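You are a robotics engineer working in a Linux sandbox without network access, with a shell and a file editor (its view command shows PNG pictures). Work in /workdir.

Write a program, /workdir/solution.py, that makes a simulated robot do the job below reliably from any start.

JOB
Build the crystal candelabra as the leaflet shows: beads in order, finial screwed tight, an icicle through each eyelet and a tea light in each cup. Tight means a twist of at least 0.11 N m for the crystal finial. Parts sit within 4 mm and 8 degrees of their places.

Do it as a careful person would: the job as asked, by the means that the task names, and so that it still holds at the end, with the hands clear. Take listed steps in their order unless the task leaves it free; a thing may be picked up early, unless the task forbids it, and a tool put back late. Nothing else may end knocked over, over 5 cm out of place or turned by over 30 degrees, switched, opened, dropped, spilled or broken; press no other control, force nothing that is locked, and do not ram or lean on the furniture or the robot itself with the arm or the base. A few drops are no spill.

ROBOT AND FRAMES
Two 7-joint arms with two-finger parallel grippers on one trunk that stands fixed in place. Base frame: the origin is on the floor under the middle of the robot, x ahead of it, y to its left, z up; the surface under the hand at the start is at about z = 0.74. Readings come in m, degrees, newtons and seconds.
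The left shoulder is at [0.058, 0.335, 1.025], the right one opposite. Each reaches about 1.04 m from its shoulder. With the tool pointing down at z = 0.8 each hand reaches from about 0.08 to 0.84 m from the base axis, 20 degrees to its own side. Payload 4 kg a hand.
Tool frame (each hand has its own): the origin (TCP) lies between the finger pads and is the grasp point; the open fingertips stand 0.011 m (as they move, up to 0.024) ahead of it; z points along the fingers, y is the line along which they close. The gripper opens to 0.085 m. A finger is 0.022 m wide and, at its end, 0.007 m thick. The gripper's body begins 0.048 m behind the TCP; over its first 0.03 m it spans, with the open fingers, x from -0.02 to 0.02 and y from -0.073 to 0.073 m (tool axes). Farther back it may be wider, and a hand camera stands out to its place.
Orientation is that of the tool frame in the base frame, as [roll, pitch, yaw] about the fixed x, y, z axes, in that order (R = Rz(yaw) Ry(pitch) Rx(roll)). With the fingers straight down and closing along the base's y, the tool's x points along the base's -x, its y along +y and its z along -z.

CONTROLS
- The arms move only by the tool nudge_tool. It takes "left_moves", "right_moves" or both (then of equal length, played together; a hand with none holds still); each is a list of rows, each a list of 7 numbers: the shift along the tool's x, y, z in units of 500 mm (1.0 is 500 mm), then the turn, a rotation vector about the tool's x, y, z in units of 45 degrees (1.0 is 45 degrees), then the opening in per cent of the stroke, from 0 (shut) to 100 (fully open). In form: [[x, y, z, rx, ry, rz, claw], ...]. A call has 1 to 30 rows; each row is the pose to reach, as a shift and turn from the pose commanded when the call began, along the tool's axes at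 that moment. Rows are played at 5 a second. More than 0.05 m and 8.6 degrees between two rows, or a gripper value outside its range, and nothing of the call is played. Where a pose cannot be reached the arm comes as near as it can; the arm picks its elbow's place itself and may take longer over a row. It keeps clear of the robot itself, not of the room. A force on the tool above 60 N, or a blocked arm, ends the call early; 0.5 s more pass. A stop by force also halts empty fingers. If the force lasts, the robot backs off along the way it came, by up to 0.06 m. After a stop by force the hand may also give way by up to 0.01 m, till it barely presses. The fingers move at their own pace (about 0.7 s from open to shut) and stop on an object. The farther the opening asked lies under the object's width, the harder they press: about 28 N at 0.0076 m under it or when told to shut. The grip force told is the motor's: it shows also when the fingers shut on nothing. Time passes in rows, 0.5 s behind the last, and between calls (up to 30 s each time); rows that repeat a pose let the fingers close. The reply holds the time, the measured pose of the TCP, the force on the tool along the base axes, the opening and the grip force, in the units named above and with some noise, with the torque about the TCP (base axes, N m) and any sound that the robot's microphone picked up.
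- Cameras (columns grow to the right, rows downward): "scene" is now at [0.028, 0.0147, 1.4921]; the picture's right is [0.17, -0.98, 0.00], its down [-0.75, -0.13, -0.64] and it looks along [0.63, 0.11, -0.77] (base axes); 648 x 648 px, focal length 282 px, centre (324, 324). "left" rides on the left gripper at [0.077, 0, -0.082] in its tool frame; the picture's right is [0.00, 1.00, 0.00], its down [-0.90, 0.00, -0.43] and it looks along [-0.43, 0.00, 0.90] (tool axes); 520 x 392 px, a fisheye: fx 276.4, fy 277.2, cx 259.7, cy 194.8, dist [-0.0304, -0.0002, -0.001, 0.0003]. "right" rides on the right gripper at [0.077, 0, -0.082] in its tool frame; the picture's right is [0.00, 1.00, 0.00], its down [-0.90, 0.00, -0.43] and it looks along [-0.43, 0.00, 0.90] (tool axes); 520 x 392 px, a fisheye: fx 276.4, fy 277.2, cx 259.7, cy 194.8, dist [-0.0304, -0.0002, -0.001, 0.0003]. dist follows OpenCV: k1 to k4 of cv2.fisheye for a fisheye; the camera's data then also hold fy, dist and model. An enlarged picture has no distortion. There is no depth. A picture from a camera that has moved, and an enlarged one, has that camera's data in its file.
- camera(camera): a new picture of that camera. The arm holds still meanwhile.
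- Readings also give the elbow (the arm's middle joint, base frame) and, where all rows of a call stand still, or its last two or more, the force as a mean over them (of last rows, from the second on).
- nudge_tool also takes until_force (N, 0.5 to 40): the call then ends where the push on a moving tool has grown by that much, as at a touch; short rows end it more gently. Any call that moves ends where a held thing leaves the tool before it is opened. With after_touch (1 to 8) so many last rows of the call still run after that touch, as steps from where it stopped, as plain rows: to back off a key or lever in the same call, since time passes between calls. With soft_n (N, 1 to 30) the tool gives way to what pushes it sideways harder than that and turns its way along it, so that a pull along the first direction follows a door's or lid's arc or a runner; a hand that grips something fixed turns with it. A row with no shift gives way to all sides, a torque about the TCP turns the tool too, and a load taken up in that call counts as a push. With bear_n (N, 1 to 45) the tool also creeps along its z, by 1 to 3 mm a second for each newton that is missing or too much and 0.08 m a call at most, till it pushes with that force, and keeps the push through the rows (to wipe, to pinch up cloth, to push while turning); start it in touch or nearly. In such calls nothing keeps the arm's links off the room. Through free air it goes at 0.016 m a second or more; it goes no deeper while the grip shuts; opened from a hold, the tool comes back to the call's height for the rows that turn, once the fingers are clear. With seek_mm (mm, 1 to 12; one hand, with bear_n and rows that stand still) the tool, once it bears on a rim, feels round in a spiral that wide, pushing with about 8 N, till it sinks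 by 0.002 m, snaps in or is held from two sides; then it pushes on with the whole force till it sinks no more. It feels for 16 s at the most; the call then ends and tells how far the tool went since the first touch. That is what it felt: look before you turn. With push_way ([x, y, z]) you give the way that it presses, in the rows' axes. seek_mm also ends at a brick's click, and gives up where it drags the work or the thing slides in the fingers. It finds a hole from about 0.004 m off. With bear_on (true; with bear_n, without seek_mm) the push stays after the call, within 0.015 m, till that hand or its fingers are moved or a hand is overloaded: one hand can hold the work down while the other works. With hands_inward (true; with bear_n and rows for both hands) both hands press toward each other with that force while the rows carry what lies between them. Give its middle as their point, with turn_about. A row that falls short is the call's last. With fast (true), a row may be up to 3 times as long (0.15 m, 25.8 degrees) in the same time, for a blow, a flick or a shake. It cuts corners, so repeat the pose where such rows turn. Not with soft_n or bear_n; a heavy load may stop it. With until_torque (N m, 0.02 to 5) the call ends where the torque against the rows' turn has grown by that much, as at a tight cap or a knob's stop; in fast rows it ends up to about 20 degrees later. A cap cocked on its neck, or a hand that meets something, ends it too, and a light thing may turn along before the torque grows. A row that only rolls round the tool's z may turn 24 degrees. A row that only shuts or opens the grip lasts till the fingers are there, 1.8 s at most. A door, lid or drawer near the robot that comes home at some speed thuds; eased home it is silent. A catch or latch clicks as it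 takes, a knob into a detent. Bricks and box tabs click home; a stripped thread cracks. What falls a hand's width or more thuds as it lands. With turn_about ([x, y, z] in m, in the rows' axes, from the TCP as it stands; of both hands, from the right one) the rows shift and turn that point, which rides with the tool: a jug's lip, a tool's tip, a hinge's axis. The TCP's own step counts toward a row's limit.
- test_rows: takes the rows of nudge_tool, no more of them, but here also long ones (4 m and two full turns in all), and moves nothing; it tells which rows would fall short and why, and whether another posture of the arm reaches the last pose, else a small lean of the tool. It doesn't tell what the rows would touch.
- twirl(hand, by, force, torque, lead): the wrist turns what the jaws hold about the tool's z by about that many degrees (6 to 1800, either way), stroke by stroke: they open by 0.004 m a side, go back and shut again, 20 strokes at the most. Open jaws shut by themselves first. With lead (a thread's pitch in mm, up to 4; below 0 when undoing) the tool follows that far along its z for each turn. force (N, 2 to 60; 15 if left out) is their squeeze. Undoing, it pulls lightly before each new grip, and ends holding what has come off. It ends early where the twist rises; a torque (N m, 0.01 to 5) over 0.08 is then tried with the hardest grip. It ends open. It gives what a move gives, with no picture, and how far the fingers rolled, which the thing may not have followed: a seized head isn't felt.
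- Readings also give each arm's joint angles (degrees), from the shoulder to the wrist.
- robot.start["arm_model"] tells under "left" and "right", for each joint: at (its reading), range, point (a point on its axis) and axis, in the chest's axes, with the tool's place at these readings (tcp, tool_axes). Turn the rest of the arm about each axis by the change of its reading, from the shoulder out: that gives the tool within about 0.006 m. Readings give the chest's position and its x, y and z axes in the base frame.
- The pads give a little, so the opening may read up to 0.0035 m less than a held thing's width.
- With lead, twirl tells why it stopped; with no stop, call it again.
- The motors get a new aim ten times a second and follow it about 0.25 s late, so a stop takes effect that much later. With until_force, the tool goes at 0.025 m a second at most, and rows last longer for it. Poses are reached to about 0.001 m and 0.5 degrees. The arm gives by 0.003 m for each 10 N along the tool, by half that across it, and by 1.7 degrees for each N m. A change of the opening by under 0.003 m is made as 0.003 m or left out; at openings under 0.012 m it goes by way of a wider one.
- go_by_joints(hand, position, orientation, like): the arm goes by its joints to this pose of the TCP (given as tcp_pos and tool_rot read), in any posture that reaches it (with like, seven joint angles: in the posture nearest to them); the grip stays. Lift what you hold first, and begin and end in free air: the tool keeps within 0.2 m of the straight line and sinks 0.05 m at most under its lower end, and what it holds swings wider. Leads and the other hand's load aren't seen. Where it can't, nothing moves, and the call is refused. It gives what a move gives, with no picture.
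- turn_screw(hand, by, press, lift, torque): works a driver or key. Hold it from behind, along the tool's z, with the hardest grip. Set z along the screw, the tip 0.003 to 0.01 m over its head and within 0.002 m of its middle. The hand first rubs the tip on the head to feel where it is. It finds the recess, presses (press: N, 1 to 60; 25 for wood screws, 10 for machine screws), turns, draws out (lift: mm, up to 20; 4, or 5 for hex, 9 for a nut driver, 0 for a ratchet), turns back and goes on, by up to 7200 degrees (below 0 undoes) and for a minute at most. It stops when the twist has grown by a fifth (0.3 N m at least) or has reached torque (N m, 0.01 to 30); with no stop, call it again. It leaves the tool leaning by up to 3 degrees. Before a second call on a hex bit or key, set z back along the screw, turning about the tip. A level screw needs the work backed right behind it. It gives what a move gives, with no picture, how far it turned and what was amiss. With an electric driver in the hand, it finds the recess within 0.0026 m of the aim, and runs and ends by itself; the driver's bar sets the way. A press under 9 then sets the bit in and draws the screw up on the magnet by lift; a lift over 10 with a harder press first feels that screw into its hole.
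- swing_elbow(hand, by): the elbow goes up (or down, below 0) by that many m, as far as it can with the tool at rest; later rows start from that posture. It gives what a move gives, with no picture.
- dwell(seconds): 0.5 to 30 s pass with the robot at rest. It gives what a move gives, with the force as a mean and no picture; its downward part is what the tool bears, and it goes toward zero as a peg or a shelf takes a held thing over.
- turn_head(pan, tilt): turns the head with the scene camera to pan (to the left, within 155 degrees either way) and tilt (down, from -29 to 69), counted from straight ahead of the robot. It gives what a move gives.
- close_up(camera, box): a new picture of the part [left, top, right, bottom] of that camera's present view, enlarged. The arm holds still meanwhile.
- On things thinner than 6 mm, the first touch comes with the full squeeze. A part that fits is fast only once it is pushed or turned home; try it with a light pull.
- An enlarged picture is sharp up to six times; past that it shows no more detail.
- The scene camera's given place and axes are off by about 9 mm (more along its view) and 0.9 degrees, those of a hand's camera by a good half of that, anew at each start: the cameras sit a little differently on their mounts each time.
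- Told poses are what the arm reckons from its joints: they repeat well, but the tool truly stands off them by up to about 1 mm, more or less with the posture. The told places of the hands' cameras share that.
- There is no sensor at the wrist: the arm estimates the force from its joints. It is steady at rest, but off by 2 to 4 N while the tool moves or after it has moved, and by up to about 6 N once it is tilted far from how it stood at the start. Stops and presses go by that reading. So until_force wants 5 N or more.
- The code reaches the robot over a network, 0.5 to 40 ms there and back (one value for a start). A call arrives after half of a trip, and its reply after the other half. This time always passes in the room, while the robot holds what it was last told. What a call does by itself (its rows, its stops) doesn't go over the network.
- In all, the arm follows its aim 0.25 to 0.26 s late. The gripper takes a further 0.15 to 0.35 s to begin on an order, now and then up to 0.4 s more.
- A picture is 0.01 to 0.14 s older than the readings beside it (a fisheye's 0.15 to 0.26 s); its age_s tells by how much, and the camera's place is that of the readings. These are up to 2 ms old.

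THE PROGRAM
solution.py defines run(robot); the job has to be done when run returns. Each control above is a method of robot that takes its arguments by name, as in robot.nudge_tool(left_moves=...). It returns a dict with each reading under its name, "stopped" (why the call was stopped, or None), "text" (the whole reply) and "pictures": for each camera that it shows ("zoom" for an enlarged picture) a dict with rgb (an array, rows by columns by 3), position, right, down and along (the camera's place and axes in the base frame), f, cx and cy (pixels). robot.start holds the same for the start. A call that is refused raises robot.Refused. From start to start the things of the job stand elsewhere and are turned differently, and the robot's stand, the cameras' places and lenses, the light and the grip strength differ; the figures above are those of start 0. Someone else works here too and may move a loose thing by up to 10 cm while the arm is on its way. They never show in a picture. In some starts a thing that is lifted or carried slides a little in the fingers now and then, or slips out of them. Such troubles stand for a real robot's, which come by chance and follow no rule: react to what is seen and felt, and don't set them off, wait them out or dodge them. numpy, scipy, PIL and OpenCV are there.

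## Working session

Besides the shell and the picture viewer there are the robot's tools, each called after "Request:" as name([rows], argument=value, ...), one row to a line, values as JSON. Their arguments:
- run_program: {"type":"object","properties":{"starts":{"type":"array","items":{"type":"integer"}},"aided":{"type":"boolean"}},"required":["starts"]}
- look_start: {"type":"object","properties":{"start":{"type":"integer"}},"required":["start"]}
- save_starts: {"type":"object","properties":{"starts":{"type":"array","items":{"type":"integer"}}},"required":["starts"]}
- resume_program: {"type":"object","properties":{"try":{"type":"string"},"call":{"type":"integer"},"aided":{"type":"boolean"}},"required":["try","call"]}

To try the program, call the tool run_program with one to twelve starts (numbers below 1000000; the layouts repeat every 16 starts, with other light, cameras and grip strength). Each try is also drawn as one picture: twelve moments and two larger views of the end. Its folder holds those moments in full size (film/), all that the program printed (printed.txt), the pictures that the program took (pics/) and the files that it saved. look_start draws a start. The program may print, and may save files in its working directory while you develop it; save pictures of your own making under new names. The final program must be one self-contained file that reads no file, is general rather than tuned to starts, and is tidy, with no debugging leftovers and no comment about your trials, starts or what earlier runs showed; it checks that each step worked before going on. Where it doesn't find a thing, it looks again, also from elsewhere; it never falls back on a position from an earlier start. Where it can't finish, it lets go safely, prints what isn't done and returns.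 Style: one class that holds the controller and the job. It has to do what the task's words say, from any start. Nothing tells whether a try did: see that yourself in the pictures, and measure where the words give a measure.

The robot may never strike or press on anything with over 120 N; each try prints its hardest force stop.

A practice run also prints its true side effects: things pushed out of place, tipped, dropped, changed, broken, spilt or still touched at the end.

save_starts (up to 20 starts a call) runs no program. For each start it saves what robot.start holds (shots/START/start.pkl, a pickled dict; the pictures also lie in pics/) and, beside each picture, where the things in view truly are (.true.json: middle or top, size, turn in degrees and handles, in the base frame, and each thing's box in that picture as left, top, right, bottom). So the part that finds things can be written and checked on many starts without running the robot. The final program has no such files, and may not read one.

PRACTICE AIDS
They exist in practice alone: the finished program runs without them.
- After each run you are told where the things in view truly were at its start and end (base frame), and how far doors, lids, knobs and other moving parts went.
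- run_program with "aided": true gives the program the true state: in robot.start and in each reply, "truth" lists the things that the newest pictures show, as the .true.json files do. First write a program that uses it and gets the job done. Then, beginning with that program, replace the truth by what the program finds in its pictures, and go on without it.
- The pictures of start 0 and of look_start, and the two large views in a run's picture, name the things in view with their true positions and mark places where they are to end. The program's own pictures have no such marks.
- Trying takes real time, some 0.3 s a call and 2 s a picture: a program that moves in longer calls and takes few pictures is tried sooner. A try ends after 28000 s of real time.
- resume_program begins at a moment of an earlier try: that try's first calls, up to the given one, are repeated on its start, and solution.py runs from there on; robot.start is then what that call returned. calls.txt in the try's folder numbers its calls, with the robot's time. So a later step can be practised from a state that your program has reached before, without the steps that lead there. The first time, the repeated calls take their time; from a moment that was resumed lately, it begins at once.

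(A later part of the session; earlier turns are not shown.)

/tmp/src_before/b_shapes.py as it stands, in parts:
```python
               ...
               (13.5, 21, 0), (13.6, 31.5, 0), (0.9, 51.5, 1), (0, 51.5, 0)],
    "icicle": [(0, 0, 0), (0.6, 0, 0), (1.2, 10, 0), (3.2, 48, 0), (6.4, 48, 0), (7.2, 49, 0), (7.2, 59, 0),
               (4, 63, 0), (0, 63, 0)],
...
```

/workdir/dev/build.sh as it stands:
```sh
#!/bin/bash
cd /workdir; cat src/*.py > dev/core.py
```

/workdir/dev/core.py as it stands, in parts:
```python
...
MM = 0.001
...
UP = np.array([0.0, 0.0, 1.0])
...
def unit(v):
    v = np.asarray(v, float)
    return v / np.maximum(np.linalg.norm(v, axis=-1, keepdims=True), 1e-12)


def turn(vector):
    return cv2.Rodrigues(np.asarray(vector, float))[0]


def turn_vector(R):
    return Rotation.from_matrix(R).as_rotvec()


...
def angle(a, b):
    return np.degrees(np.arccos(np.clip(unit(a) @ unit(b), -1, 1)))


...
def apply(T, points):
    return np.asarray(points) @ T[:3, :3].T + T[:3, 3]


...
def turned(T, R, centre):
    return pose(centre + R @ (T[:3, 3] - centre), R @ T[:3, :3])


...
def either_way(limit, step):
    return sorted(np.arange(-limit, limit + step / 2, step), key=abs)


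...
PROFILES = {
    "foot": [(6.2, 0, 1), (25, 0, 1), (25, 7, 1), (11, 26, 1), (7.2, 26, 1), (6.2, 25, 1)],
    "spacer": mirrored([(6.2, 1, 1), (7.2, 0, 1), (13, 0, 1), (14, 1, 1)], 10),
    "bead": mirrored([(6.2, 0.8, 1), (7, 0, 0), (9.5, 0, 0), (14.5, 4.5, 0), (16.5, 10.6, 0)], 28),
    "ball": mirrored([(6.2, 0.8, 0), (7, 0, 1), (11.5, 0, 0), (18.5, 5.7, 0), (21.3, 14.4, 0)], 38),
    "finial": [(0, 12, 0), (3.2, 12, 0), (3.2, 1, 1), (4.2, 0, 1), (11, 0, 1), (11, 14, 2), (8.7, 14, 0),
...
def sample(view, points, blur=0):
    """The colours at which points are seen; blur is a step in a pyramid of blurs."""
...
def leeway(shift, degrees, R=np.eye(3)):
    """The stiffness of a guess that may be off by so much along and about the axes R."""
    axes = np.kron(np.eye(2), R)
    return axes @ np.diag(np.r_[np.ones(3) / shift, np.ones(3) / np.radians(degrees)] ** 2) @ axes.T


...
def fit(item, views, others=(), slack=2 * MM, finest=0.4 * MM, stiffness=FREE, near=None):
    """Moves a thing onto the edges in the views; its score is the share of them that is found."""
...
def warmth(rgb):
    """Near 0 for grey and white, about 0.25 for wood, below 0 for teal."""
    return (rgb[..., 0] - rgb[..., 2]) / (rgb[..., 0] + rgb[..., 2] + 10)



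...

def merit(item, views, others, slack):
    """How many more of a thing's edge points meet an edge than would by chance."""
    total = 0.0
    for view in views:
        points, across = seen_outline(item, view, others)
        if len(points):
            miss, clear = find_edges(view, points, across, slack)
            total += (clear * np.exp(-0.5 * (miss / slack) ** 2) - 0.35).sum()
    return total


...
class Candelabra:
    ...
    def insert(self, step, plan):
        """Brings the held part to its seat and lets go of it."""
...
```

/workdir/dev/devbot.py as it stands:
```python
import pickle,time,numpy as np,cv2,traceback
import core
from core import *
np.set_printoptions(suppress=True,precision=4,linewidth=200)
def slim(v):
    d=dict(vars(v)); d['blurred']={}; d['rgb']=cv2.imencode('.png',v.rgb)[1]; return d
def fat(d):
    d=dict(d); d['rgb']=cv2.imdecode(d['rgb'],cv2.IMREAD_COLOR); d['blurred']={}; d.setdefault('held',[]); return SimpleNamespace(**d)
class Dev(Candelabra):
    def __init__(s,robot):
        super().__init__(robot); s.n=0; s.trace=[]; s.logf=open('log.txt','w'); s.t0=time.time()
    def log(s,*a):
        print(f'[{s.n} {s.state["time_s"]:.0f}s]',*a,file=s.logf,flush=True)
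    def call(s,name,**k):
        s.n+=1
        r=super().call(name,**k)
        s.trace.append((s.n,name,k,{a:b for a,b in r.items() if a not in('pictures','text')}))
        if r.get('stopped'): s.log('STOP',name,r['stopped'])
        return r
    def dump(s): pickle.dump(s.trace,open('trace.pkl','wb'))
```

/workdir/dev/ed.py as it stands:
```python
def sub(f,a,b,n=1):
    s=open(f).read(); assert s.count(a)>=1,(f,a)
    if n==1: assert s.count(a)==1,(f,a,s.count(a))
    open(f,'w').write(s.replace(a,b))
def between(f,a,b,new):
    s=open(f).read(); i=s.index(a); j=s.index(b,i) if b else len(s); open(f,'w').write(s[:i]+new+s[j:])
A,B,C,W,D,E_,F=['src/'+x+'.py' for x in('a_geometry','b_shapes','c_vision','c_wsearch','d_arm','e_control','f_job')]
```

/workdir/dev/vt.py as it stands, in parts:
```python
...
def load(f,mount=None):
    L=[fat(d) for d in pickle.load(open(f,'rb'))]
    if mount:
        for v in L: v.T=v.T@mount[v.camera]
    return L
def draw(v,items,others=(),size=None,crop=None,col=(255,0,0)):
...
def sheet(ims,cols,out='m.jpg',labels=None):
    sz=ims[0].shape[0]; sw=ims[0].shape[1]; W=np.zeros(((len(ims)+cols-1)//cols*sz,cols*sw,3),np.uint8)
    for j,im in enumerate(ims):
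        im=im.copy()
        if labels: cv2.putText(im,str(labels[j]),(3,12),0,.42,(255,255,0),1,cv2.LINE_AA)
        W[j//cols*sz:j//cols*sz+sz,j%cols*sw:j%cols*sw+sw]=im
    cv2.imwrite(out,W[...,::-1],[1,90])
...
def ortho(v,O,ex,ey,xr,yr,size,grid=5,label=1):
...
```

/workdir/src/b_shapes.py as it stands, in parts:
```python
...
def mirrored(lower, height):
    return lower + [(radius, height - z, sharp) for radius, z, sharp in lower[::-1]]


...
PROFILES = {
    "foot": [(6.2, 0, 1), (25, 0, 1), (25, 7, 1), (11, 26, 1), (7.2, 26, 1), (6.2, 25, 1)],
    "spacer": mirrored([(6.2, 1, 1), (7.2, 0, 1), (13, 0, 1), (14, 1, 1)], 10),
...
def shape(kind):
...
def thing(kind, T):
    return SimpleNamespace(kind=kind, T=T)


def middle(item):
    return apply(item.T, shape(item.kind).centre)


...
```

View /workdir/m.jpg

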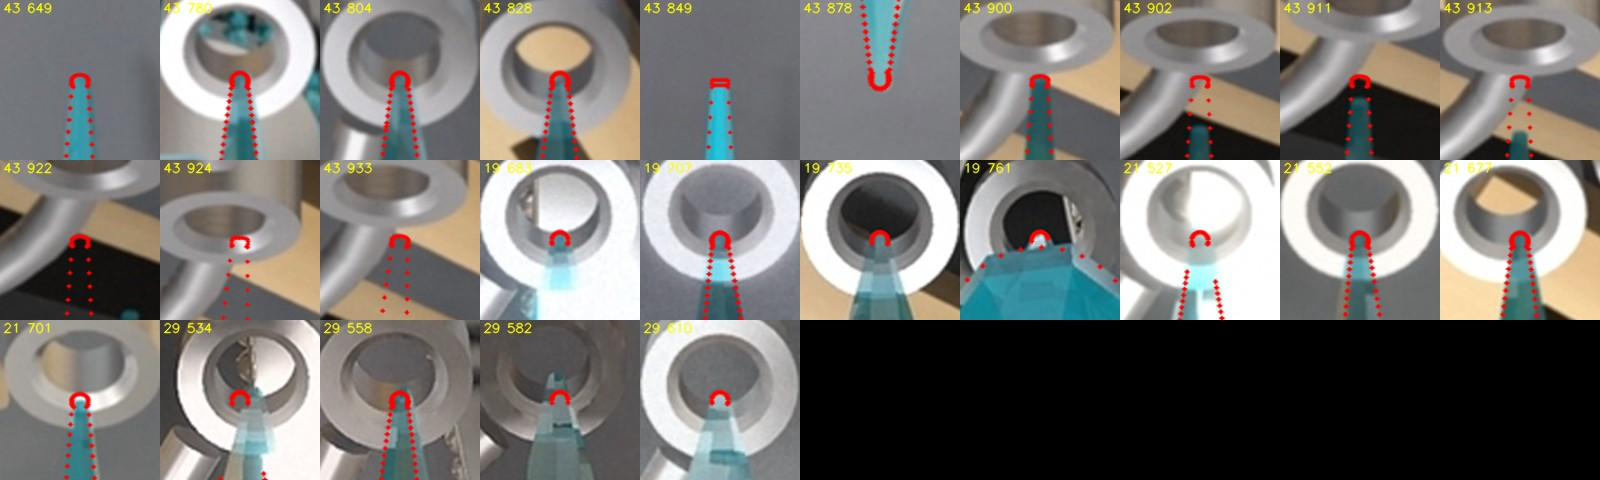

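```bash
cd /workdir && cat > dev/t5.py <<'E'
from vt import *
import glob
ims=[];lab=[]
for run in ['022_start43','022_start32']:
  for p in [p for f in sorted(glob.glob(f'runs/{run}/s[0-9]*.pkl')) for p in pickle.load(open(f,'rb'))]:
    if p['who']=='check_grip' and p['kind']=='icicle' and not p['a'] and (p['n'] in(849,878,900,649) or run[-2:]=='32' and p['n']>1150):
        v=fat(p['views'][0]); it=thing('icicle',p['res']); z=it.T[:3,2]; ex=unit(np.cross(z,v.T[:3,3]-apply(it.T,UP*.054)))
        ims.append(draw(v,[it],size=330,crop=(apply(it.T,UP*.052),.014))); lab.append(f'{p["n"]} {angle(z,v.T[:3,3]-apply(it.T,UP*.054)):.0f}')
        ims.append(ortho(v,it.T[:3,3],ex,z,(-14,14),(40,68),330,2,2)); lab.append('')
sheet(ims[:12],4,'m.jpg',lab)
E
python dev/t5.py
```

```text
(no output)
```

View /workdir/m.jpg

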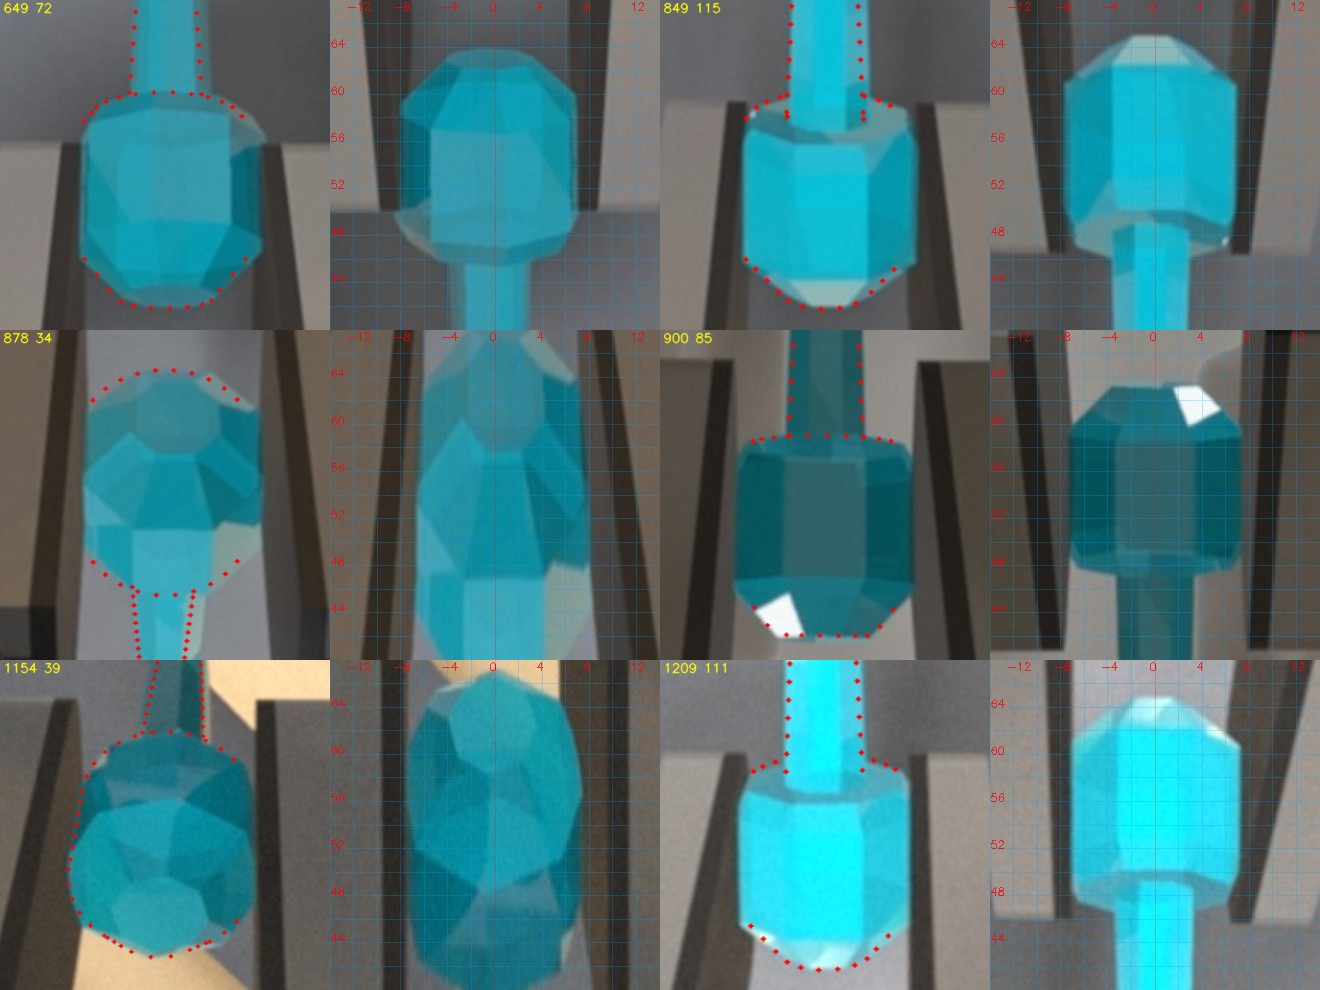

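```bash
cd /workdir && cp /tmp/src_before/b_shapes.py src/ && python - <<'E'
import sys; sys.path.insert(0,'dev')
from ed import *
sub(B,'''(0.6, 0, 0), (1.2, 10, 0), (3.2, 48, 0),''','''(0.8, 0, 0), (1.45, 10, 0), (3.3, 48, 0),''')
sub(W,'''def merit(item''','''def find_tip(item, view, axis):
    """An icicle swung about an axis through its head until its tip lies where the teal of its spike ends."""
    head = apply(item.T, UP * 54 * MM)
    slant = angle(item.T[:3, 2], view.T[:3, 3] - head)
    if not 20 < slant < 100:
        return item
    swings, reach = np.array(either_way(25, 1)), MM / np.sin(np.radians(slant))
    poses = [turned(item.T, turn(axis * np.radians(degrees)), head) for degrees in swings]
    probes = np.array([apply(T, UP * z) + np.outer(either_way(2 * MM, 0.5 * MM), axis) for T in poses for z in (reach, -reach)])
    teal = np.clip(-warmth(sample(view, probes)).min(1), 0, 0.25)
    contrast = teal[::2] - teal[1::2] - 0.003 * np.abs(swings)
    best = np.argmax(contrast)
    return thing(item.kind, poses[best]) if contrast[best] > 0.08 and abs(swings[best]) > 2 else item


def merit(item''')
E
bash dev/build.sh; cat > dev/t4.py <<'E'
from vt import *
import glob
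ims=[];lab=[]
for run in sys.argv[1:]:
  for p in [p for f in sorted(glob.glob(f'runs/{run}/s[0-9]*.pkl')) for p in pickle.load(open(f,'rb'))]:
    if p['who']=='check_grip' and p['kind']=='icicle' and not p['a']:
        v=fat(p['views'][0]); it=thing('icicle',p['item']); T=min((h for h,_ in v.hands),key=lambda h:np.linalg.norm(h[:3,3]-middle(it)))
        tipv=lambda r:(T[:3,:3].T@(r.T[:3,3]-it.T[:3,3])*1e3).round(1)
        a=fit(it,[v],stiffness=leeway(MM,[1,4,1],T[:3,:3]))
        b=fit(it,[v],(),4*MM,stiffness=leeway([4*MM,MM,5*MM],[1,15,1],T[:3,:3]))
        r=b if b.score>a.score+.08 else a; q=find_tip(r,v,T[:3,1])
        if q is not a or np.abs(tipv(a)).max()>2 or a.score<.45:
            print(run[9:],p['n'],round(angle(it.T[:3,2],-T[:3,2])),f'new {a.score:.2f}',a.count,tipv(a),f'slid {b.score:.2f}',tipv(b),'*'*int(r is b),'final',tipv(q))
            ims.append(draw(v,[q],size=160,crop=(q.T[:3,3],.008))); lab.append(f'{run[9:]} {p["n"]}')
sheet(ims,10,'m.jpg',lab)
E
python dev/t4.py 022_start{43,32,33,41} 021_start{19,21,22,24,26,29} 019_start{12,14,15,3} | sed 's/  */ /g'
```

```text
43 902 50 new 0.77 84 [0.2 0.6 0.3] slid 0.78 [0.2 0.6 0.3] final [-4.3 0.6 5.1]
43 911 51 new 0.79 85 [-0.2 -0.3 -0. ] slid 0.80 [-0.4 -0.3 0.2] final [-4.7 -0.3 4.8]
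43 913 49 new 0.74 87 [ 0.5 -0.1 -0.6] slid 0.74 [-0.1 -0. 0.2] final [-7.4 -0.1 7.4]
43 922 52 new 0.32 96 [ 0.2 -1.9 -0. ] slid 0.36 [-2.1 1.4 1.3] final [ 0.2 -1.9 -0. ]
43 924 47 new 0.59 91 [ 0.5 1.7 -0.2] slid 0.59 [ 1.8 1.7 -1.5] final [-11.1 1.7 9.4]
43 933 47 new 0.54 91 [0.5 1.4 0.1] slid 0.55 [ 1.8 1.5 -1.2] final [-13.5 1.4 11. ]
41 805 12 new 0.56 38 [ 0.6 -0.2 0.1] slid 0.64 [ 2.3 -0. -0.8] * final [ 2.3 -0. -0.8]
19 683 12 new 0.56 33 [ 0.1 0.2 -0.1] slid 0.66 [ 1.3 -0.1 -0.5] * final [ 1.3 -0.1 -0.5]
19 761 24 new 0.57 21 [ 0.1 -0. 0. ] slid 0.76 [4. 0.3 0.6] * final [4. 0.3 0.6]
21 527 12 new 0.48 62 [-0.2 -0. -0.2] slid 0.51 [ 0.2 0. -1.5] final [-3. -0. -0.8]
21 552 0 new 0.60 72 [-1.6 0.6 -0.2] slid 0.61 [-8.8 0.1 -1.3] final [ 1.2 0.6 -0.1]
22 541 0 new 0.57 72 [-1.6 0. -0.3] slid 0.59 [-2.6 -0.1 -1.3] final [ 1.2 0. -0.3]
22 589 0 new 0.61 73 [-1.7 -0.1 -0.2] slid 0.66 [-3.4 -0.1 1. ] final [ 1.2 -0.1 -0.2]
24 590 0 new 0.56 73 [-0. 0.3 0. ] slid 0.59 [ 4.5 0.3 -2. ] final [ 3.8 0.3 -0.1]
26 660 0 new 0.61 75 [0.3 0.4 0. ] slid 0.61 [ 1. 0.4 -0.6] final [-2.5 0.4 -0. ]
29 558 0 new 0.63 71 [-1.5 -0.2 -0.1] slid 0.64 [-2.7 -0.3 0.7] final [ 1.3 -0.2 -0.1]
29 610 12 new 0.60 20 [-0. -0.1 -0. ] slid 0.61 [ 1. -0.1 -0.4] final [-4.6 -0.1 -1.3]
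12 946 12 new 0.69 64 [0.7 0. 0.1] slid 0.77 [ 1.9 -0. -1.8] * final [ 1.9 -0. -1.8]
12 994 0 new 0.80 75 [-1.1 -0.6 -0. ] slid 0.80 [-1.5 -0.6 0.1] final [ 6.5 -0.6 -0.3]
14 792 0 new 0.60 76 [-0.3 0.2 -0.1] slid 0.63 [-0.3 0.1 -1. ] final [ 6.3 0.2 -0.3]
14 816 0 new 0.54 72 [-1.5 -0.3 -0.3] slid 0.58 [-2.5 -0.3 -1.3] final [ 1.3 -0.3 -0.3]
15 897 12 new 0.50 21 [ 0.1 0. -0. ] slid 0.61 [ 2.6 0.1 -1.5] * final [ 2.6 0.1 -1.5]
```

View /workdir/m.jpg

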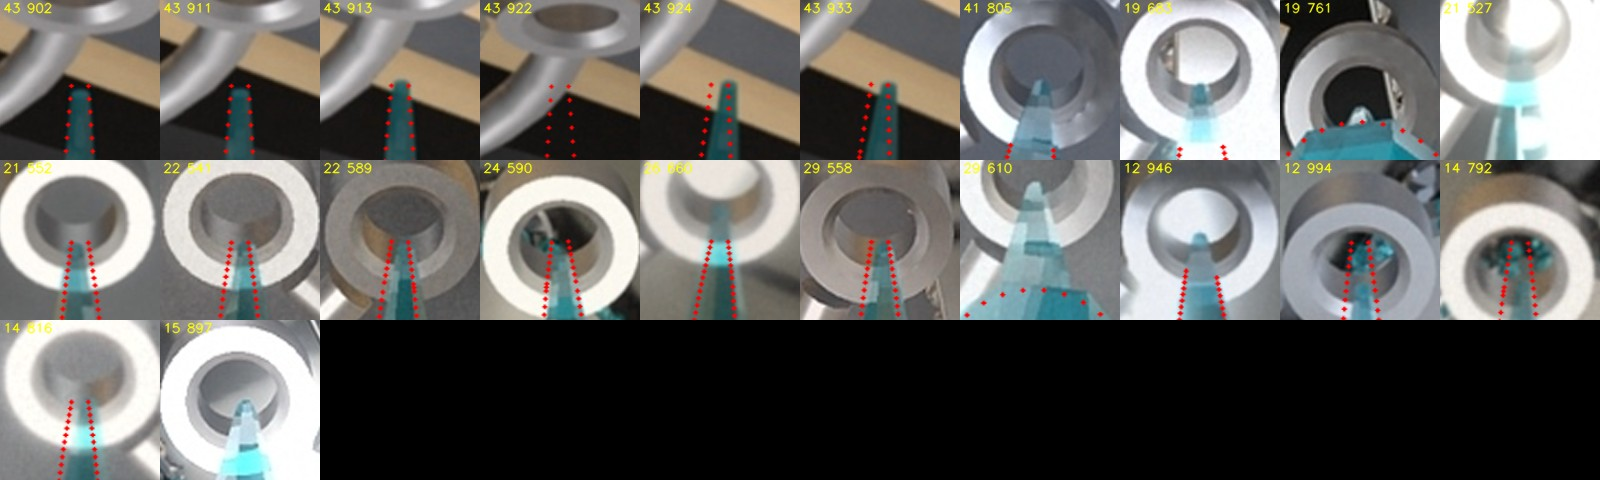

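```bash
cd /workdir && python - <<'E'
import sys; sys.path.insert(0,'dev')
from ed import *
sub(B,'''(0.8, 0, 0), (1.45, 10, 0), (3.3, 48, 0),''','''(0.65, 0, 0), (1.27, 10, 0), (3.3, 48, 0),''')
sub(W,'''    slant = angle(item.T[:3, 2], view.T[:3, 3] - head)
    if not 20 < slant < 100:
        return item
    swings, reach = np.array(either_way(25, 1)), MM / np.sin(np.radians(slant))
''','''    if not 60 < angle(item.T[:3, 2], view.T[:3, 3] - head) < 100:
        return item
    swings = np.array(either_way(25, 1))
''')
sub(W,"for z in (reach, -reach)","for z in (MM, -MM)")
sub(W,'''"""An icicle swung about an axis through its head until its tip lies where the teal of its spike ends."""''','''"""An icicle seen from the side, swung about an axis through its head until its tip lies where the teal ends."""''')
E
bash dev/build.sh; sed -i 's/b.score>a.score+.08/b.score>a.score+.065+3\/a.count/' dev/t4.py; python dev/t4.py 022_start{43,32,33,41} 021_start{19,21,22,24,26,29} 019_start{12,14,15,3} | sed 's/  */ /g'; grep -h -B1 "slid$" runs/02[12]*/log.txt runs/019*/log.txt | awk '/slid$/{if($6>s+.08)print $0,"prev",s} !/slid$/{s=$6}' | sed 's/  */ /g' | head -30
```

```text
43 902 50 new 0.74 85 [ 0.6 0.6 -0.1] slid 0.71 [ 2.3 0.5 -2.1] final [-4.6 0.6 5.4]
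43 911 51 new 0.75 88 [ 0.1 -0.3 -0.3] slid 0.75 [ 1.9 -0.3 -2.4] final [-5. -0.3 5.2]
43 913 49 new 0.73 89 [ 0.8 -0. -0.9] slid 0.75 [ 1.8 -0.1 -2. ] final [-7. -0. 7.2]
43 922 52 new 0.29 97 [ 0.5 -1.8 -0.1] slid 0.37 [-2.1 1.6 1.3] final [ 0.5 -1.8 -0.1]
43 924 47 new 0.60 91 [ 0.6 1.8 -0.3] slid 0.60 [ 2.4 1.8 -2.2] final [-11. 1.8 9.3]
43 933 47 new 0.56 91 [ 0.6 1.6 -0. ] slid 0.54 [ 2.5 1.6 -2. ] final [-14.2 1.6 11.4]
21 527 12 new 0.43 68 [ 0.3 -0. 0.1] slid 0.47 [ 1.3 -0. -1. ] final [ 0.3 -0. 0.1]
12 1018 12 new 0.58 48 [ 0.1 -0.3 -0.2] slid 0.76 [ 2.1 0.3 -0.8] * final [ 2.1 0.3 -0.8]
14 840 0 new 0.67 75 [2.2 0.7 0.1] slid 0.66 [ 4.5 0.7 -0.6] final [2.2 0.7 0.1]
[140 115s] fit check_grip foot 0.67 n159 d[-2.5 1.5 4.8] w[ 0.2 1.4 -0.1] slid prev 0.55
[171 153s] fit check_grip bead 0.82 n87 d[-1.8 0.1 5.5] w[0.2 2.4 0.1] slid prev 0.61
[145 109s] fit check_grip foot 0.65 n159 d[-2.7 0.7 3.7] w[ 0.2 1.3 -0. ] slid prev 0.52
[900 1180s] fit check_grip icicle 0.69 n83 d[ 3.5 0.4 -4.1] w[-0.1 5.7 0.2] slid prev 0.58
[911 1190s] fit check_grip icicle 0.78 n81 d[ 2.2 -0.3 -2.5] w[-0. -1.6 0. ] slid prev 0.70
[922 1202s] fit check_grip icicle 0.38 n90 d[ 0.3 1.2 -1.3] w[-0.5 -5. 0.5] slid prev 0.28
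[352 457s] fit check_grip finial 0.76 n38 d[-1.8 0.7 2. ] w[0. 0.4 0. ] slid prev 0.66
[374 487s] fit check_grip finial 0.63 n113 d[-0.5 0.9 -1.7] w[ 0.8 11.4 -0.1] slid prev 0.43
[503 605s] fit check_grip finial 0.76 n104 d[ 1.2 0.9 -4.7] w[ 0.4 8.7 -0. ] slid prev 0.43
[1018 1273s] fit check_grip icicle 0.78 n20 d[ 1.3 0.3 -0.6] w[0.1 1.4 0.1] slid prev 0.56
[257 300s] fit check_grip spacer 0.69 n172 d[-3.8 0.7 1. ] w[ -0.5 -18.9 -0.1] slid prev 0.59
[511 613s] fit check_grip finial 0.73 n115 d[ 0.2 0.9 -2.7] w[ 0.3 9.4 -0. ] slid prev 0.64
[897 1157s] fit check_grip icicle 0.64 n36 d[ 2.5 0.2 -1.1] w[0.1 2.7 0. ] slid prev 0.52
```

```bash
cd /workdir && for r in 022_start33 021_start19 022_start43; do echo $r; sed -n '/STEP 1 foot/,$p' runs/$r/log.txt | grep -v "refit\|measured\|world\|STOP" | sed -n '1,/STEP 2/p' | sed 's/  */ /g' | cut -c1-100 | grep -v "slid$" | head -24; done
```

```text
022_start33
[125 69s] STEP 1 foot real 240 cpu 29
[125 69s] take foot [ 0.659 -0.282 0.761] tilt 0 seat right -45 5.3
[131 105s] fit measure foot 0.63 n480 d[0.1 0.8 0.8] w[1.1 0.7 1.1]
[134 110s] fit take foot 0.59 n202 d[-0. 0.3 -0. ] w[ 0. 0. -0.4]
[137 116s] took pitch -45 lift 0 lean 45,45 drop 0 w 0.0495 F 41.8
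[144 130s] fit find_seat base 0.70 n226 d[-0.9 -0.4 0.7] w[ 0. -0. 0.]
[146 131s] fit check_grip foot 0.59 n121 d[0.6 0.8 0.2] w[ 0.1 2.8 -0.2]
[148 135s] lower left 153.7 off [0.3 0.2] [0.7, -0.8, 1.3]
[153 140s] fit find_seat base 0.71 n225 d[-0.1 -0.2 0. ] w[-0. 0. 0.]
[155 141s] fit check_grip foot 0.54 n124 d[ 0.5 0.1 -0. ] w[-0. 1.8 -0. ]
[157 145s] lower left 151.6 off [ 0.1 -1.3] [-1.4, -2.2, 2.6]
[162 150s] fit find_seat base 0.69 n225 d[ 0.1 -0.6 0.3] w[-0. 0. 0.]
[164 151s] fit check_grip foot 0.53 n124 d[ 0.4 -0.1 -0.1] w[-0. 1.3 -0. ]
[166 155s] lower left 153.4 off [ 0.4 -1.1] [-0.9, -1.3, 2.6]
[171 160s] fit find_seat base 0.71 n221 d[ 0.2 0.3 -0.2] w[0. 0. 0.]
[173 161s] fit check_grip foot 0.55 n123 d[ 0.2 0.4 -0.4] w[-0. 2.1 0.1]
[175 165s] lower left 152.8 off [-0. 0.] [-2.0, -1.0, 2.5]
[176 166s] PRINT Looking again: the foot does not go in
[178 170s] PRINT Looking again: the foot slipped out
[179 171s] HEARD thud
[270 228s] STEP 1 foot real 570 cpu 40
[270 228s] take foot [ 0.728 -0.127 0.761] tilt 0 seat right -45 6.4
[277 246s] fit measure foot 0.60 n481 d[-0.7 -0.5 0.8] w[-1.1 -0.2 -1.4]
[280 252s] fit take foot 0.62 n203 d[-0. -0.6 -0. ] w[-0. 0. 0.3]
021_start19
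[122 62s] STEP 1 foot real 221 cpu 43
[122 62s] take foot [ 0.703 -0.116 0.761] tilt 0 seat right 36 6.4
[128 101s] fit measure foot 0.73 n489 d[ 0.1 -1.1 1. ] w[-0.2 -0.6 0. ]
[133 110s] fit take foot 0.35 n122 d[-0.1 0.5 0. ] w[-0. 0. -0.]
[136 116s] took pitch -45 lift 0 lean 45,45 drop 0 w 0.0475 F 24.1
[143 123s] fit find_seat base 0.68 n222 d[-0.8 -0.5 0.8] w[ 0. -0. 0.]
[145 125s] fit check_grip foot 0.65 n168 d[1.4 0.5 1.4] w[ 0.1 3. -0.1]
[147 129s] lower left 152.3 off [ 0.4 -1.1] [-0.8, 0.1, 2.0]
[152 133s] fit find_seat base 0.69 n216 d[-0. 0.3 -0.1] w[ 0. -0. -0.]
[154 134s] fit check_grip foot 0.67 n167 d[ 0. 0.1 -0. ] w[ 0. 0.2 -0. ]
[156 138s] lower left 154.1 off [0.6 0. ] [0.2, 1.0, 2.0]
[161 142s] fit find_seat base 0.69 n221 d[-0.4 0.8 -0.2] w[ 0. -0. -0.]
[163 144s] fit check_grip foot 0.67 n167 d[0.2 0.2 0.1] w[0. 0.1 0. ]
[165 147s] lower left 169.3 off [ 1.3 -1.2] [-0.3, -1.4, 3.8]
[170 151s] fit find_seat base 0.70 n218 d[ 0.2 -0.5 0. ] w[ 0. -0. -0.]
[172 152s] fit check_grip foot 0.67 n167 d[-0.1 -0.2 0. ] w[ 0.1 0. -0.1]
[174 156s] lower left 153.2 off [0.1 0.2] [1.0, 0.6, 0.4]
[175 158s] PRINT Looking again: the foot does not go in
[285 232s] STEP 1 foot real 563 cpu 56
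[285 232s] take foot [ 0.705 -0.115 0.761] tilt 0 seat right 36 6.8
[292 253s] fit measure foot 0.75 n490 d[ 0.1 -1.2 0.8] w[-0.1 -0.6 0. ]
[295 258s] fit take foot 0.82 n230 d[ 0.3 -0.1 -0. ] w[ 0. -0. -0.]
[298 264s] took pitch 36 lift 0 lean 36,36 drop 54 w 0.0479 F 23.8
[304 274s] fit find_seat base 0.68 n114 d[-0.1 -1.5 1.7] w[0. 0. 0.]
022_start43
[126 55s] STEP 1 foot real 252 cpu 43
[126 55s] take foot [ 0.565 -0.001 0.761] tilt 0 seat right -45 4.9
[131 90s] fit measure foot 0.57 n473 d[-2.1 1.1 -0.1] w[-1. 0.4 -0.2]
[134 95s] fit take foot 0.56 n199 d[ 0.3 -1.3 -0. ] w[-0. -0. 0.]
[137 101s] took pitch -45 lift 0 lean 45,45 drop 0 w 0.0483 F 17.5
[143 108s] fit find_seat base 0.55 n218 d[-1. -0.2 0.8] w[-0. 0. -0.]
[145 109s] fit check_grip foot 0.52 n122 d[0.6 0.8 0.6] w[-0.1 3.4 0.2]
[147 110s] fit check_grip foot 0.66 n159 d[-0.2 -0.1 -0. ] w[0.1 0. 0.1]
[149 115s] lower left 145.1 off [-1.2 1.4] [-1.6, 2.0, -2.6]
[154 119s] fit find_seat base 0.58 n216 d[-0.2 0.3 0. ] w[-0. 0. -0.]
[156 121s] fit check_grip foot 0.60 n173 d[-0.1 0.2 -0.3] w[-0.4 -5.2 0.3]
[158 122s] fit check_grip foot 0.60 n175 d[ 0.3 -0. 0.1] w[-0.2 0.1 0.2]
[161 134s] lower left 0.5 off [-0.6 0.6] [-3.0, 0.9, 2.3]
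[167 141s] fit in_place foot 0.55 n437 d[ 0.5 -1.3 0.8] w[ 0.3 0.5 -1.7]
[167 141s] STEP 2 bead real 432 cpu 45
```

```bash
cd /workdir && cat > dev/t6.py <<'E'
from vt import *
import glob
ims=[];lab=[]
for run,ns in [('022_start33',(146,173)),('021_start19',(145,172)),('022_start43',(147,158)),('022_start36',(161,))]:
  for p in [p for f in sorted(glob.glob(f'runs/{run}/s0[01].pkl')) for p in pickle.load(open(f,'rb'))]:
    if p['who']=='find_seat': base=thing('base',p['res'])
    if p['who']=='check_grip' and not p['a'] and p['n'] in ns:
        v=fat(p['views'][0]); it=thing('foot',p['res']); 
        ims.append(draw(v,[it,base],size=400,crop=(apply(it.T,UP*.003),.036))); lab.append(f'{run} {p["n"]}')
sheet(ims,4,'m.jpg',lab)
E
python dev/t6.py; grep -h -A12 "take foot.*seat" runs/01[89]*/log.txt runs/02*/log.txt | grep "took\|lower\|check_grip" | grep -v slid | sed 's/.*took pitch/\nP/; s/lift.*drop//; s/.*check_grip foot//; s/.*lower left/L/; s/off.*//; s/  */ /g' | tr '\n' ' ' | sed 's/ P/\nP/g' | cut -c1-150
```

```text
P -45 0 w 0.0477 F 20.9  0.63 n168 d[ 0.7 0.8 -1.7] w[-0.2 -0.9 0.1] L 0.6  
P -45 0 w 0.0485 F 17.8  0.50 n125 d[ 0.4 0.7 -0.3] w[ 0.3 2. -0.3] L 0.6  
P -45 0 w 0.0479 F 20.4  0.61 n124 d[ 0.1 0.3 -0.3] w[-0. 2.4 0. ] L 0.4  
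P -45 0 w 0.0502 F 24.1  0.58 n124 d[ 0.1 0.6 -0.4] w[ 0.3 2.2 -0.3] L 0.6  
P -45 0 w 0.0496 F 19.2  0.70 n168 d[ 0.1 0.2 -0.8] w[-0.1 2. 0.1] L 0.5  
P -36 50 w 0.0481 F 27.8  0.68 n196 d[ 0.2 0.6 -0.4] w[-0. -0.6 0. ] L -1.5  
P -45 0 w 0.0477 F 21.2  0.71 n161 d[-0.5 0.9 -0.1] w[-0.1 1.3 0. ] L 0.4  
P -45 0 w 0.05 F 19.9  0.72 n166 d[-0.4 0.4 -0.3] w[-0.3 1.9 0.3] L 0.9  
P -45 0 w 0.0476 F 20.1  0.57 n120 d[0.1 0.7 0. ] w[-0.2 3. 0.3] L 0.6  
P -45 0 w 0.0475 F 18.2  0.62 n175 d[ 0.7 0.7 -0.9] w[-0. -0.8 0. ] L 0.3  
P -36 50 w 0.0475 F 20.3  0.69 n191 d[-0.6 0.5 1.1] w[-0.1 -0.1 0.1] L -0.8  
P -45 0 w 0.0495 F 24.5  0.61 n137 d[ 0.1 1. -0.4] w[ 0. 1.7 -0.1] L 0.3  
P -45 0 w 0.0475 F 24.1  0.65 n168 d[1.4 0.5 1.4] w[ 0.1 3. -0.1] L 152.3   0.67 n167 d[ 0. 0.1 -0. ] w[ 0. 0.2 -0. ] 
P 36 54 w 0.0479 F 23.8  0.85 n204 d[-0.4 0.3 0. ] w[-0. 0.1 -0. ] L -1.3  
P -45 0 w 0.0484 F 18.1  0.61 n124 d[ 0.4 0.6 -0.1] w[ 0.2 2.3 -0.2] L 0.5  
P -45 0 w 0.05 F 24.5  0.55 n121 d[0.9 1.7 1.4] w[-0.2 3.3 0.3]  0.65 n162 d[-0. 0.2 0.2] w[ 0.1 -0. 0. ] L 0.0  
P -45 0 w 0.05 F 21.6  0.64 n168 d[ 0.3 0.5 -0.2] w[-0.1 -0.2 0. ] L 0.1  
P -45 0 w 0.0491 F 18.5  0.62 n125 d[-0.3 0.4 -0. ] w[-0.1 1.8 0.1] L 0.4  
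P -45 0 w 0.0492 F 19.0  0.64 n171 d[-0.7 -0.4 0.3] w[-0.4 -0.2 0.5] L 0.4  
P -45 0 w 0.0477 F 24.5  0.70 n164 d[ 0.5 0.5 -1.2] w[-0.3 0.8 0.4] L 0.6  
P -45 0 w 0.0495 F 41.8  0.59 n121 d[0.6 0.8 0.2] w[ 0.1 2.8 -0.2] L 153.7   0.54 n124 d[ 0.5 0.1 -0. ] w[-0. 1.8 -0. ] 
P -45 0 w 0.0488 F 32.3  0.63 n131 d[-0. 0.4 0.1] w[-0.2 0.1 0.2] L 0.5  
P -45 0 w 0.0502 F 29.1  0.58 n124 d[ 0.5 0.3 -0.6] w[ 0.1 1.9 -0.2] L 0.3  
P 45 38 w 0.048 F 18.0  0.81 n194 d[ 1.3 0.3 -1.1] w[-0.1 0.4 -0.1] L -0.4  
P -45 0 w 0.0484 F 21.3  0.57 n123 d[-0.5 0. -0.7] w[-0.1 2.9 0.1] L 0.4  
P -45 0 w 0.0483 F 17.5  0.52 n122 d[0.6 0.8 0.6] w[-0.1 3.4 0.2]  0.66 n159 d[-0.2 -0.1 -0. ] w[0.1 0. 0.1] L 145.1  
```

View /workdir/m.jpg

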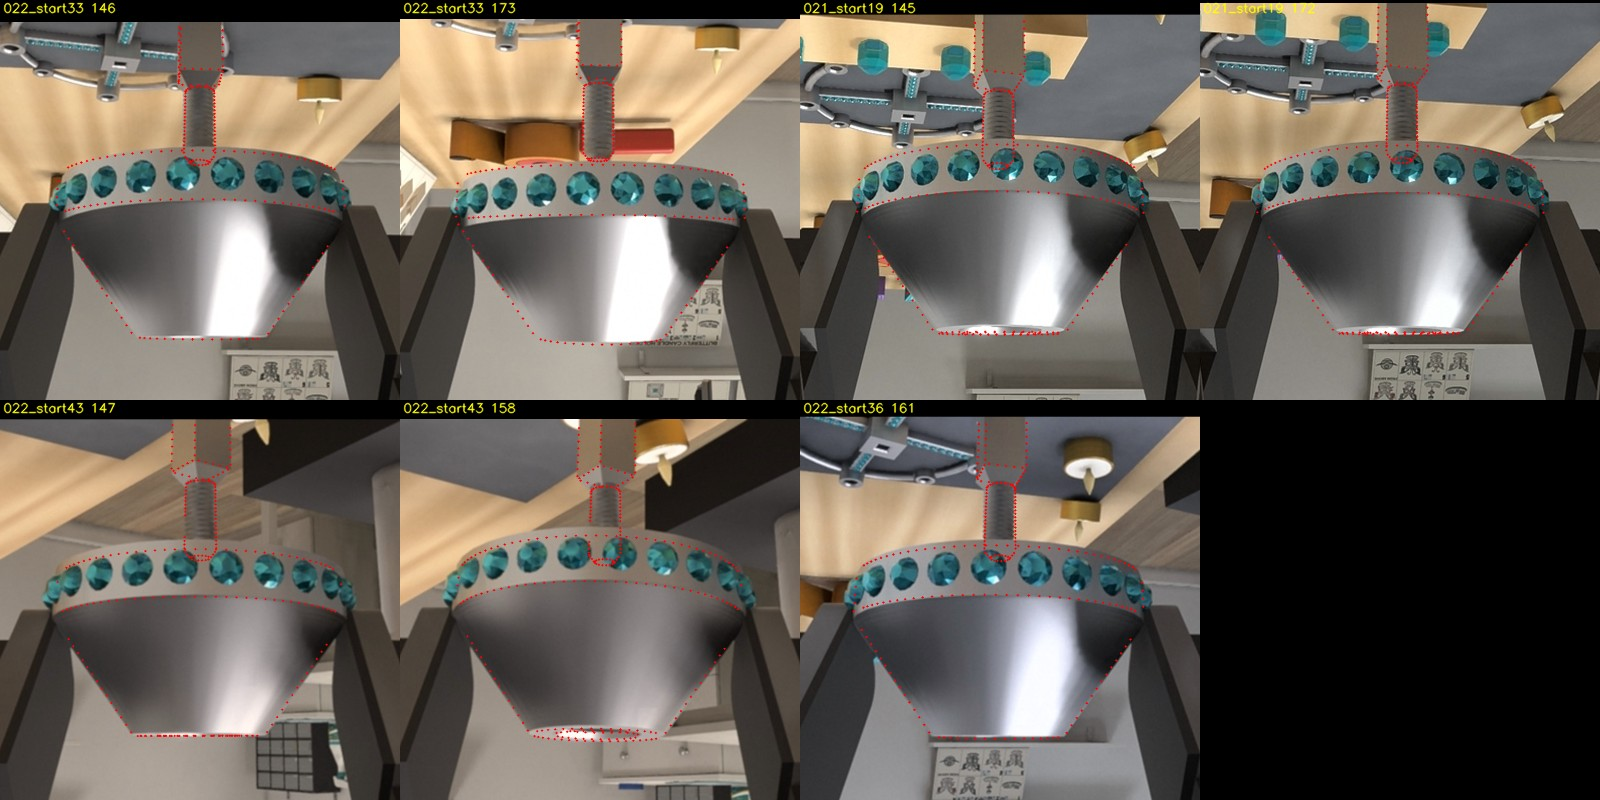

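```bash
cd /workdir && cat > dev/t7.py <<'E'
from vt import *
import glob
P=[]
for run in sorted(glob.glob('runs/01[89]_*')+glob.glob('runs/02[12]_*')):
  seen=set()
  for p in [p for f in sorted(glob.glob(f'{run}/s00.pkl')) for p in pickle.load(open(f,'rb'))]:
    if p['kind']=='foot' and p['who'] in('check_grip','measure') and p['who'] not in seen and (p['who']=='measure' or not p['a']):
        seen.add(p['who']); p['V']=[fat(v) for v in p['views']]; P.append(p)
def ev(R,h,r,H,c=0):
    PROFILES['foot']=[(6.2,0,1),(R,0,1),(R,h,1),(r,H,1),(7.2,H,1),(6.2,H-1,1)]; shape.cache_clear(); S=[];M=[];D=[];Z=[]
    for p in P:
        it=thing('foot',p['item']); v=p['V'][0]
        if p['who']=='measure':
            a=fit(thing('foot',p['res']),p['V'],(),MM); M.append(a.score); Z.append(a.T[2,3]-MAT_TOP)
        else:
            T=min((h for h,_ in v.hands),key=lambda h:np.linalg.norm(h[:3,3]-middle(it)))
            a=fit(it,[v],stiffness=leeway(MM,[1,4,1],T[:3,:3])); S.append(a.score)
            D.append([*(T[:3,:3].T@(a.T[:3,3]-it.T[:3,3])*1e3),(T[:3,:3].T@np.degrees(turn_vector(a.T[:3,:3]@it.T[:3,:3].T)))[1]])
    print(R,h,r,H,f'{np.mean(S):.3f} {np.mean(M):.3f} z {np.median(Z)*1e3:.1f}',np.mean(D,0).round(1),np.std(D,0).round(1),flush=True)
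for a in eval(sys.argv[1]): ev(*a)
E
python dev/t7.py "[(25,7,11,26),(25,7.5,11,26),(25,8,11,26),(25,8.5,11,26),(25,8,11.5,26),(25,8,10.5,26)]" > o1.txt & python dev/t7.py "[(24.5,7,11,26),(24.5,7.5,11,26),(24.5,8,11,26),(24.5,8,10.5,26),(24,8,10.5,26),(25,8,11,26.5)]" > o2.txt; wait; cat o1.txt o2.txt
```

```text
25 7 11 26 0.631 0.649 z -0.3 [ 0.4  0.6 -0.3  1.4] [0.6 0.4 0.6 1.4]
25 7.5 11 26 0.727 0.718 z -0.4 [ 0.4  0.6 -0.2  0.9] [0.4 0.4 0.8 0.7]
25 8 11 26 0.795 0.740 z -0.4 [0.2 0.6 0.1 0.3] [0.5 0.4 0.9 0.6]
25 8.5 11 26 0.744 0.700 z -0.4 [-0.   0.6  0.4 -0.4] [0.4 0.4 0.9 0.6]
25 8 11.5 26 0.762 0.706 z -0.5 [0.1 0.5 0.2 0.3] [0.5 0.3 0.8 0.6]
25 8 10.5 26 0.781 0.703 z -0.3 [ 0.2  0.6 -0.   0.2] [0.5 0.4 0.9 0.6]
24.5 7 11 26 0.614 0.618 z -0.1 [ 0.5  0.5 -0.5  1.4] [0.7 0.4 0.7 1. ]
24.5 7.5 11 26 0.713 0.669 z 0.1 [ 0.8  0.6 -0.7  0.8] [0.5 0.4 0.8 0.7]
24.5 8 11 26 0.787 0.683 z 0.1 [ 0.7  0.6 -0.4  0.2] [0.5 0.4 1.  0.5]
24.5 8 10.5 26 0.771 0.660 z 0.3 [ 0.7  0.6 -0.6  0.1] [0.5 0.4 0.9 0.5]
24 8 10.5 26 0.733 0.579 z 0.8 [ 1.   0.4 -0.9 -0. ] [0.6 0.4 0.9 0.6]
25 8 11 26.5 0.776 0.723 z -1.0 [0.3 0.6 0.4 0.9] [0.5 0.4 0.8 0.6]
```

```bash
cd /workdir && python - <<'E'
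import sys; sys.path.insert(0,'dev')
from ed import *
sub(B,"(25, 7, 1), (11, 26, 1)","(25, 8, 1), (11, 26, 1)")
E
bash dev/build.sh; cat > dev/prof.py <<'E'
from vt import *
import glob
FORMS=dict(
 spacer=([6.2,7.2,13,14,1],lambda a,b,c,d,e:mirrored([(a,1,1),(b,0,1),(c,0,1),(d,e,1)],10)),
 bead=([7,9.5,14.5,4.5,16.5,10.6],lambda a,b,c,d,e,f:mirrored([(6.2,.8,1),(a,0,0),(b,0,0),(c,d,0),(e,f,0)],28)),
 ball=([7,11.5,18.5,5.7,21.3,14.4],lambda a,b,c,d,e,f:mirrored([(6.2,.8,0),(a,0,1),(b,0,0),(c,d,0),(e,f,0)],38)),
 light=([18.2,18.9,17.8,17.2,4,39],lambda a,b,c,d,e,f:[(0,0,0),(a,0,1),(b,.8,0),(b,c,1),(d,18,1),(2,18,0),(2,21,0),(e,26,0),(2.5,33,0),(.4,f,0),(0,f,0)]),
 foot=([6.2,7.2,1],lambda a,b,c:[(a,0,1),(25,0,1),(25,8,1),(11,26,1),(b,26,1),(a,26-c,1)]))
for kind in sys.argv[1:]:
  P=[]
  for run in sorted(glob.glob('runs/019_*')+glob.glob('runs/02[12]_*')):
    seen=set()
    for f in sorted(glob.glob(f'{run}/s*_{kind}.jpg'))[:1]:
      for p in pickle.load(open(f[:f.rindex('_')]+'.pkl','rb')):
        if p['kind']==kind and p['who'] in('check_grip','measure','in_place') and p['who'] not in seen:
            seen.add(p['who']); p['V']=[fat(v) for v in p['views']]; P.append(p)
  x,form=FORMS[kind]
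  def ev(x):
    PROFILES[kind]=form(*x); shape.cache_clear()
    return np.mean([fit(thing(kind,p['res']),p['V'],[thing(*o) for o in p['others']] if kind=='light' else (),.55*MM,stiffness=leeway(.7*MM,3)).score for p in P])
  best=s0=ev(x)
  for i in range(len(x)):
    for d in(.4,-.4):
      moved=False
      while True:
        y=list(x); y[i]=round(y[i]+d,1); s=ev(y)
        if s<best+.003: break
        x,best,moved=y,s,True
      if moved: break
  print(kind,len(P),FORMS[kind][0],round(s0,3),x,round(best,3),flush=True)
E
(timeout 570 python dev/prof.py spacer ball foot > o1.txt & timeout 570 python dev/prof.py bead light > o2.txt; wait); cat o1.txt o2.txt
```

```text
spacer 47 [6.2, 7.2, 13, 14, 1] 0.72 [6.2, 7.2, 13, 14, 1] 0.72
ball 43 [7, 11.5, 18.5, 5.7, 21.3, 14.4] 0.639 [6.2, 11.5, 18.5, 5.7, 21.7, 14.4] 0.69
foot 44 [6.2, 7.2, 1] 0.733 [6.2, 7.2, 1] 0.733
bead 43 [7, 9.5, 14.5, 4.5, 16.5, 10.6] 0.689 [7, 9.5, 14.5, 4.5, 16.5, 10.2] 0.694
light 24 [18.2, 18.9, 17.8, 17.2, 4, 39] 0.793 [18.2, 18.9, 17.4, 17.2, 4, 39] 0.801
```

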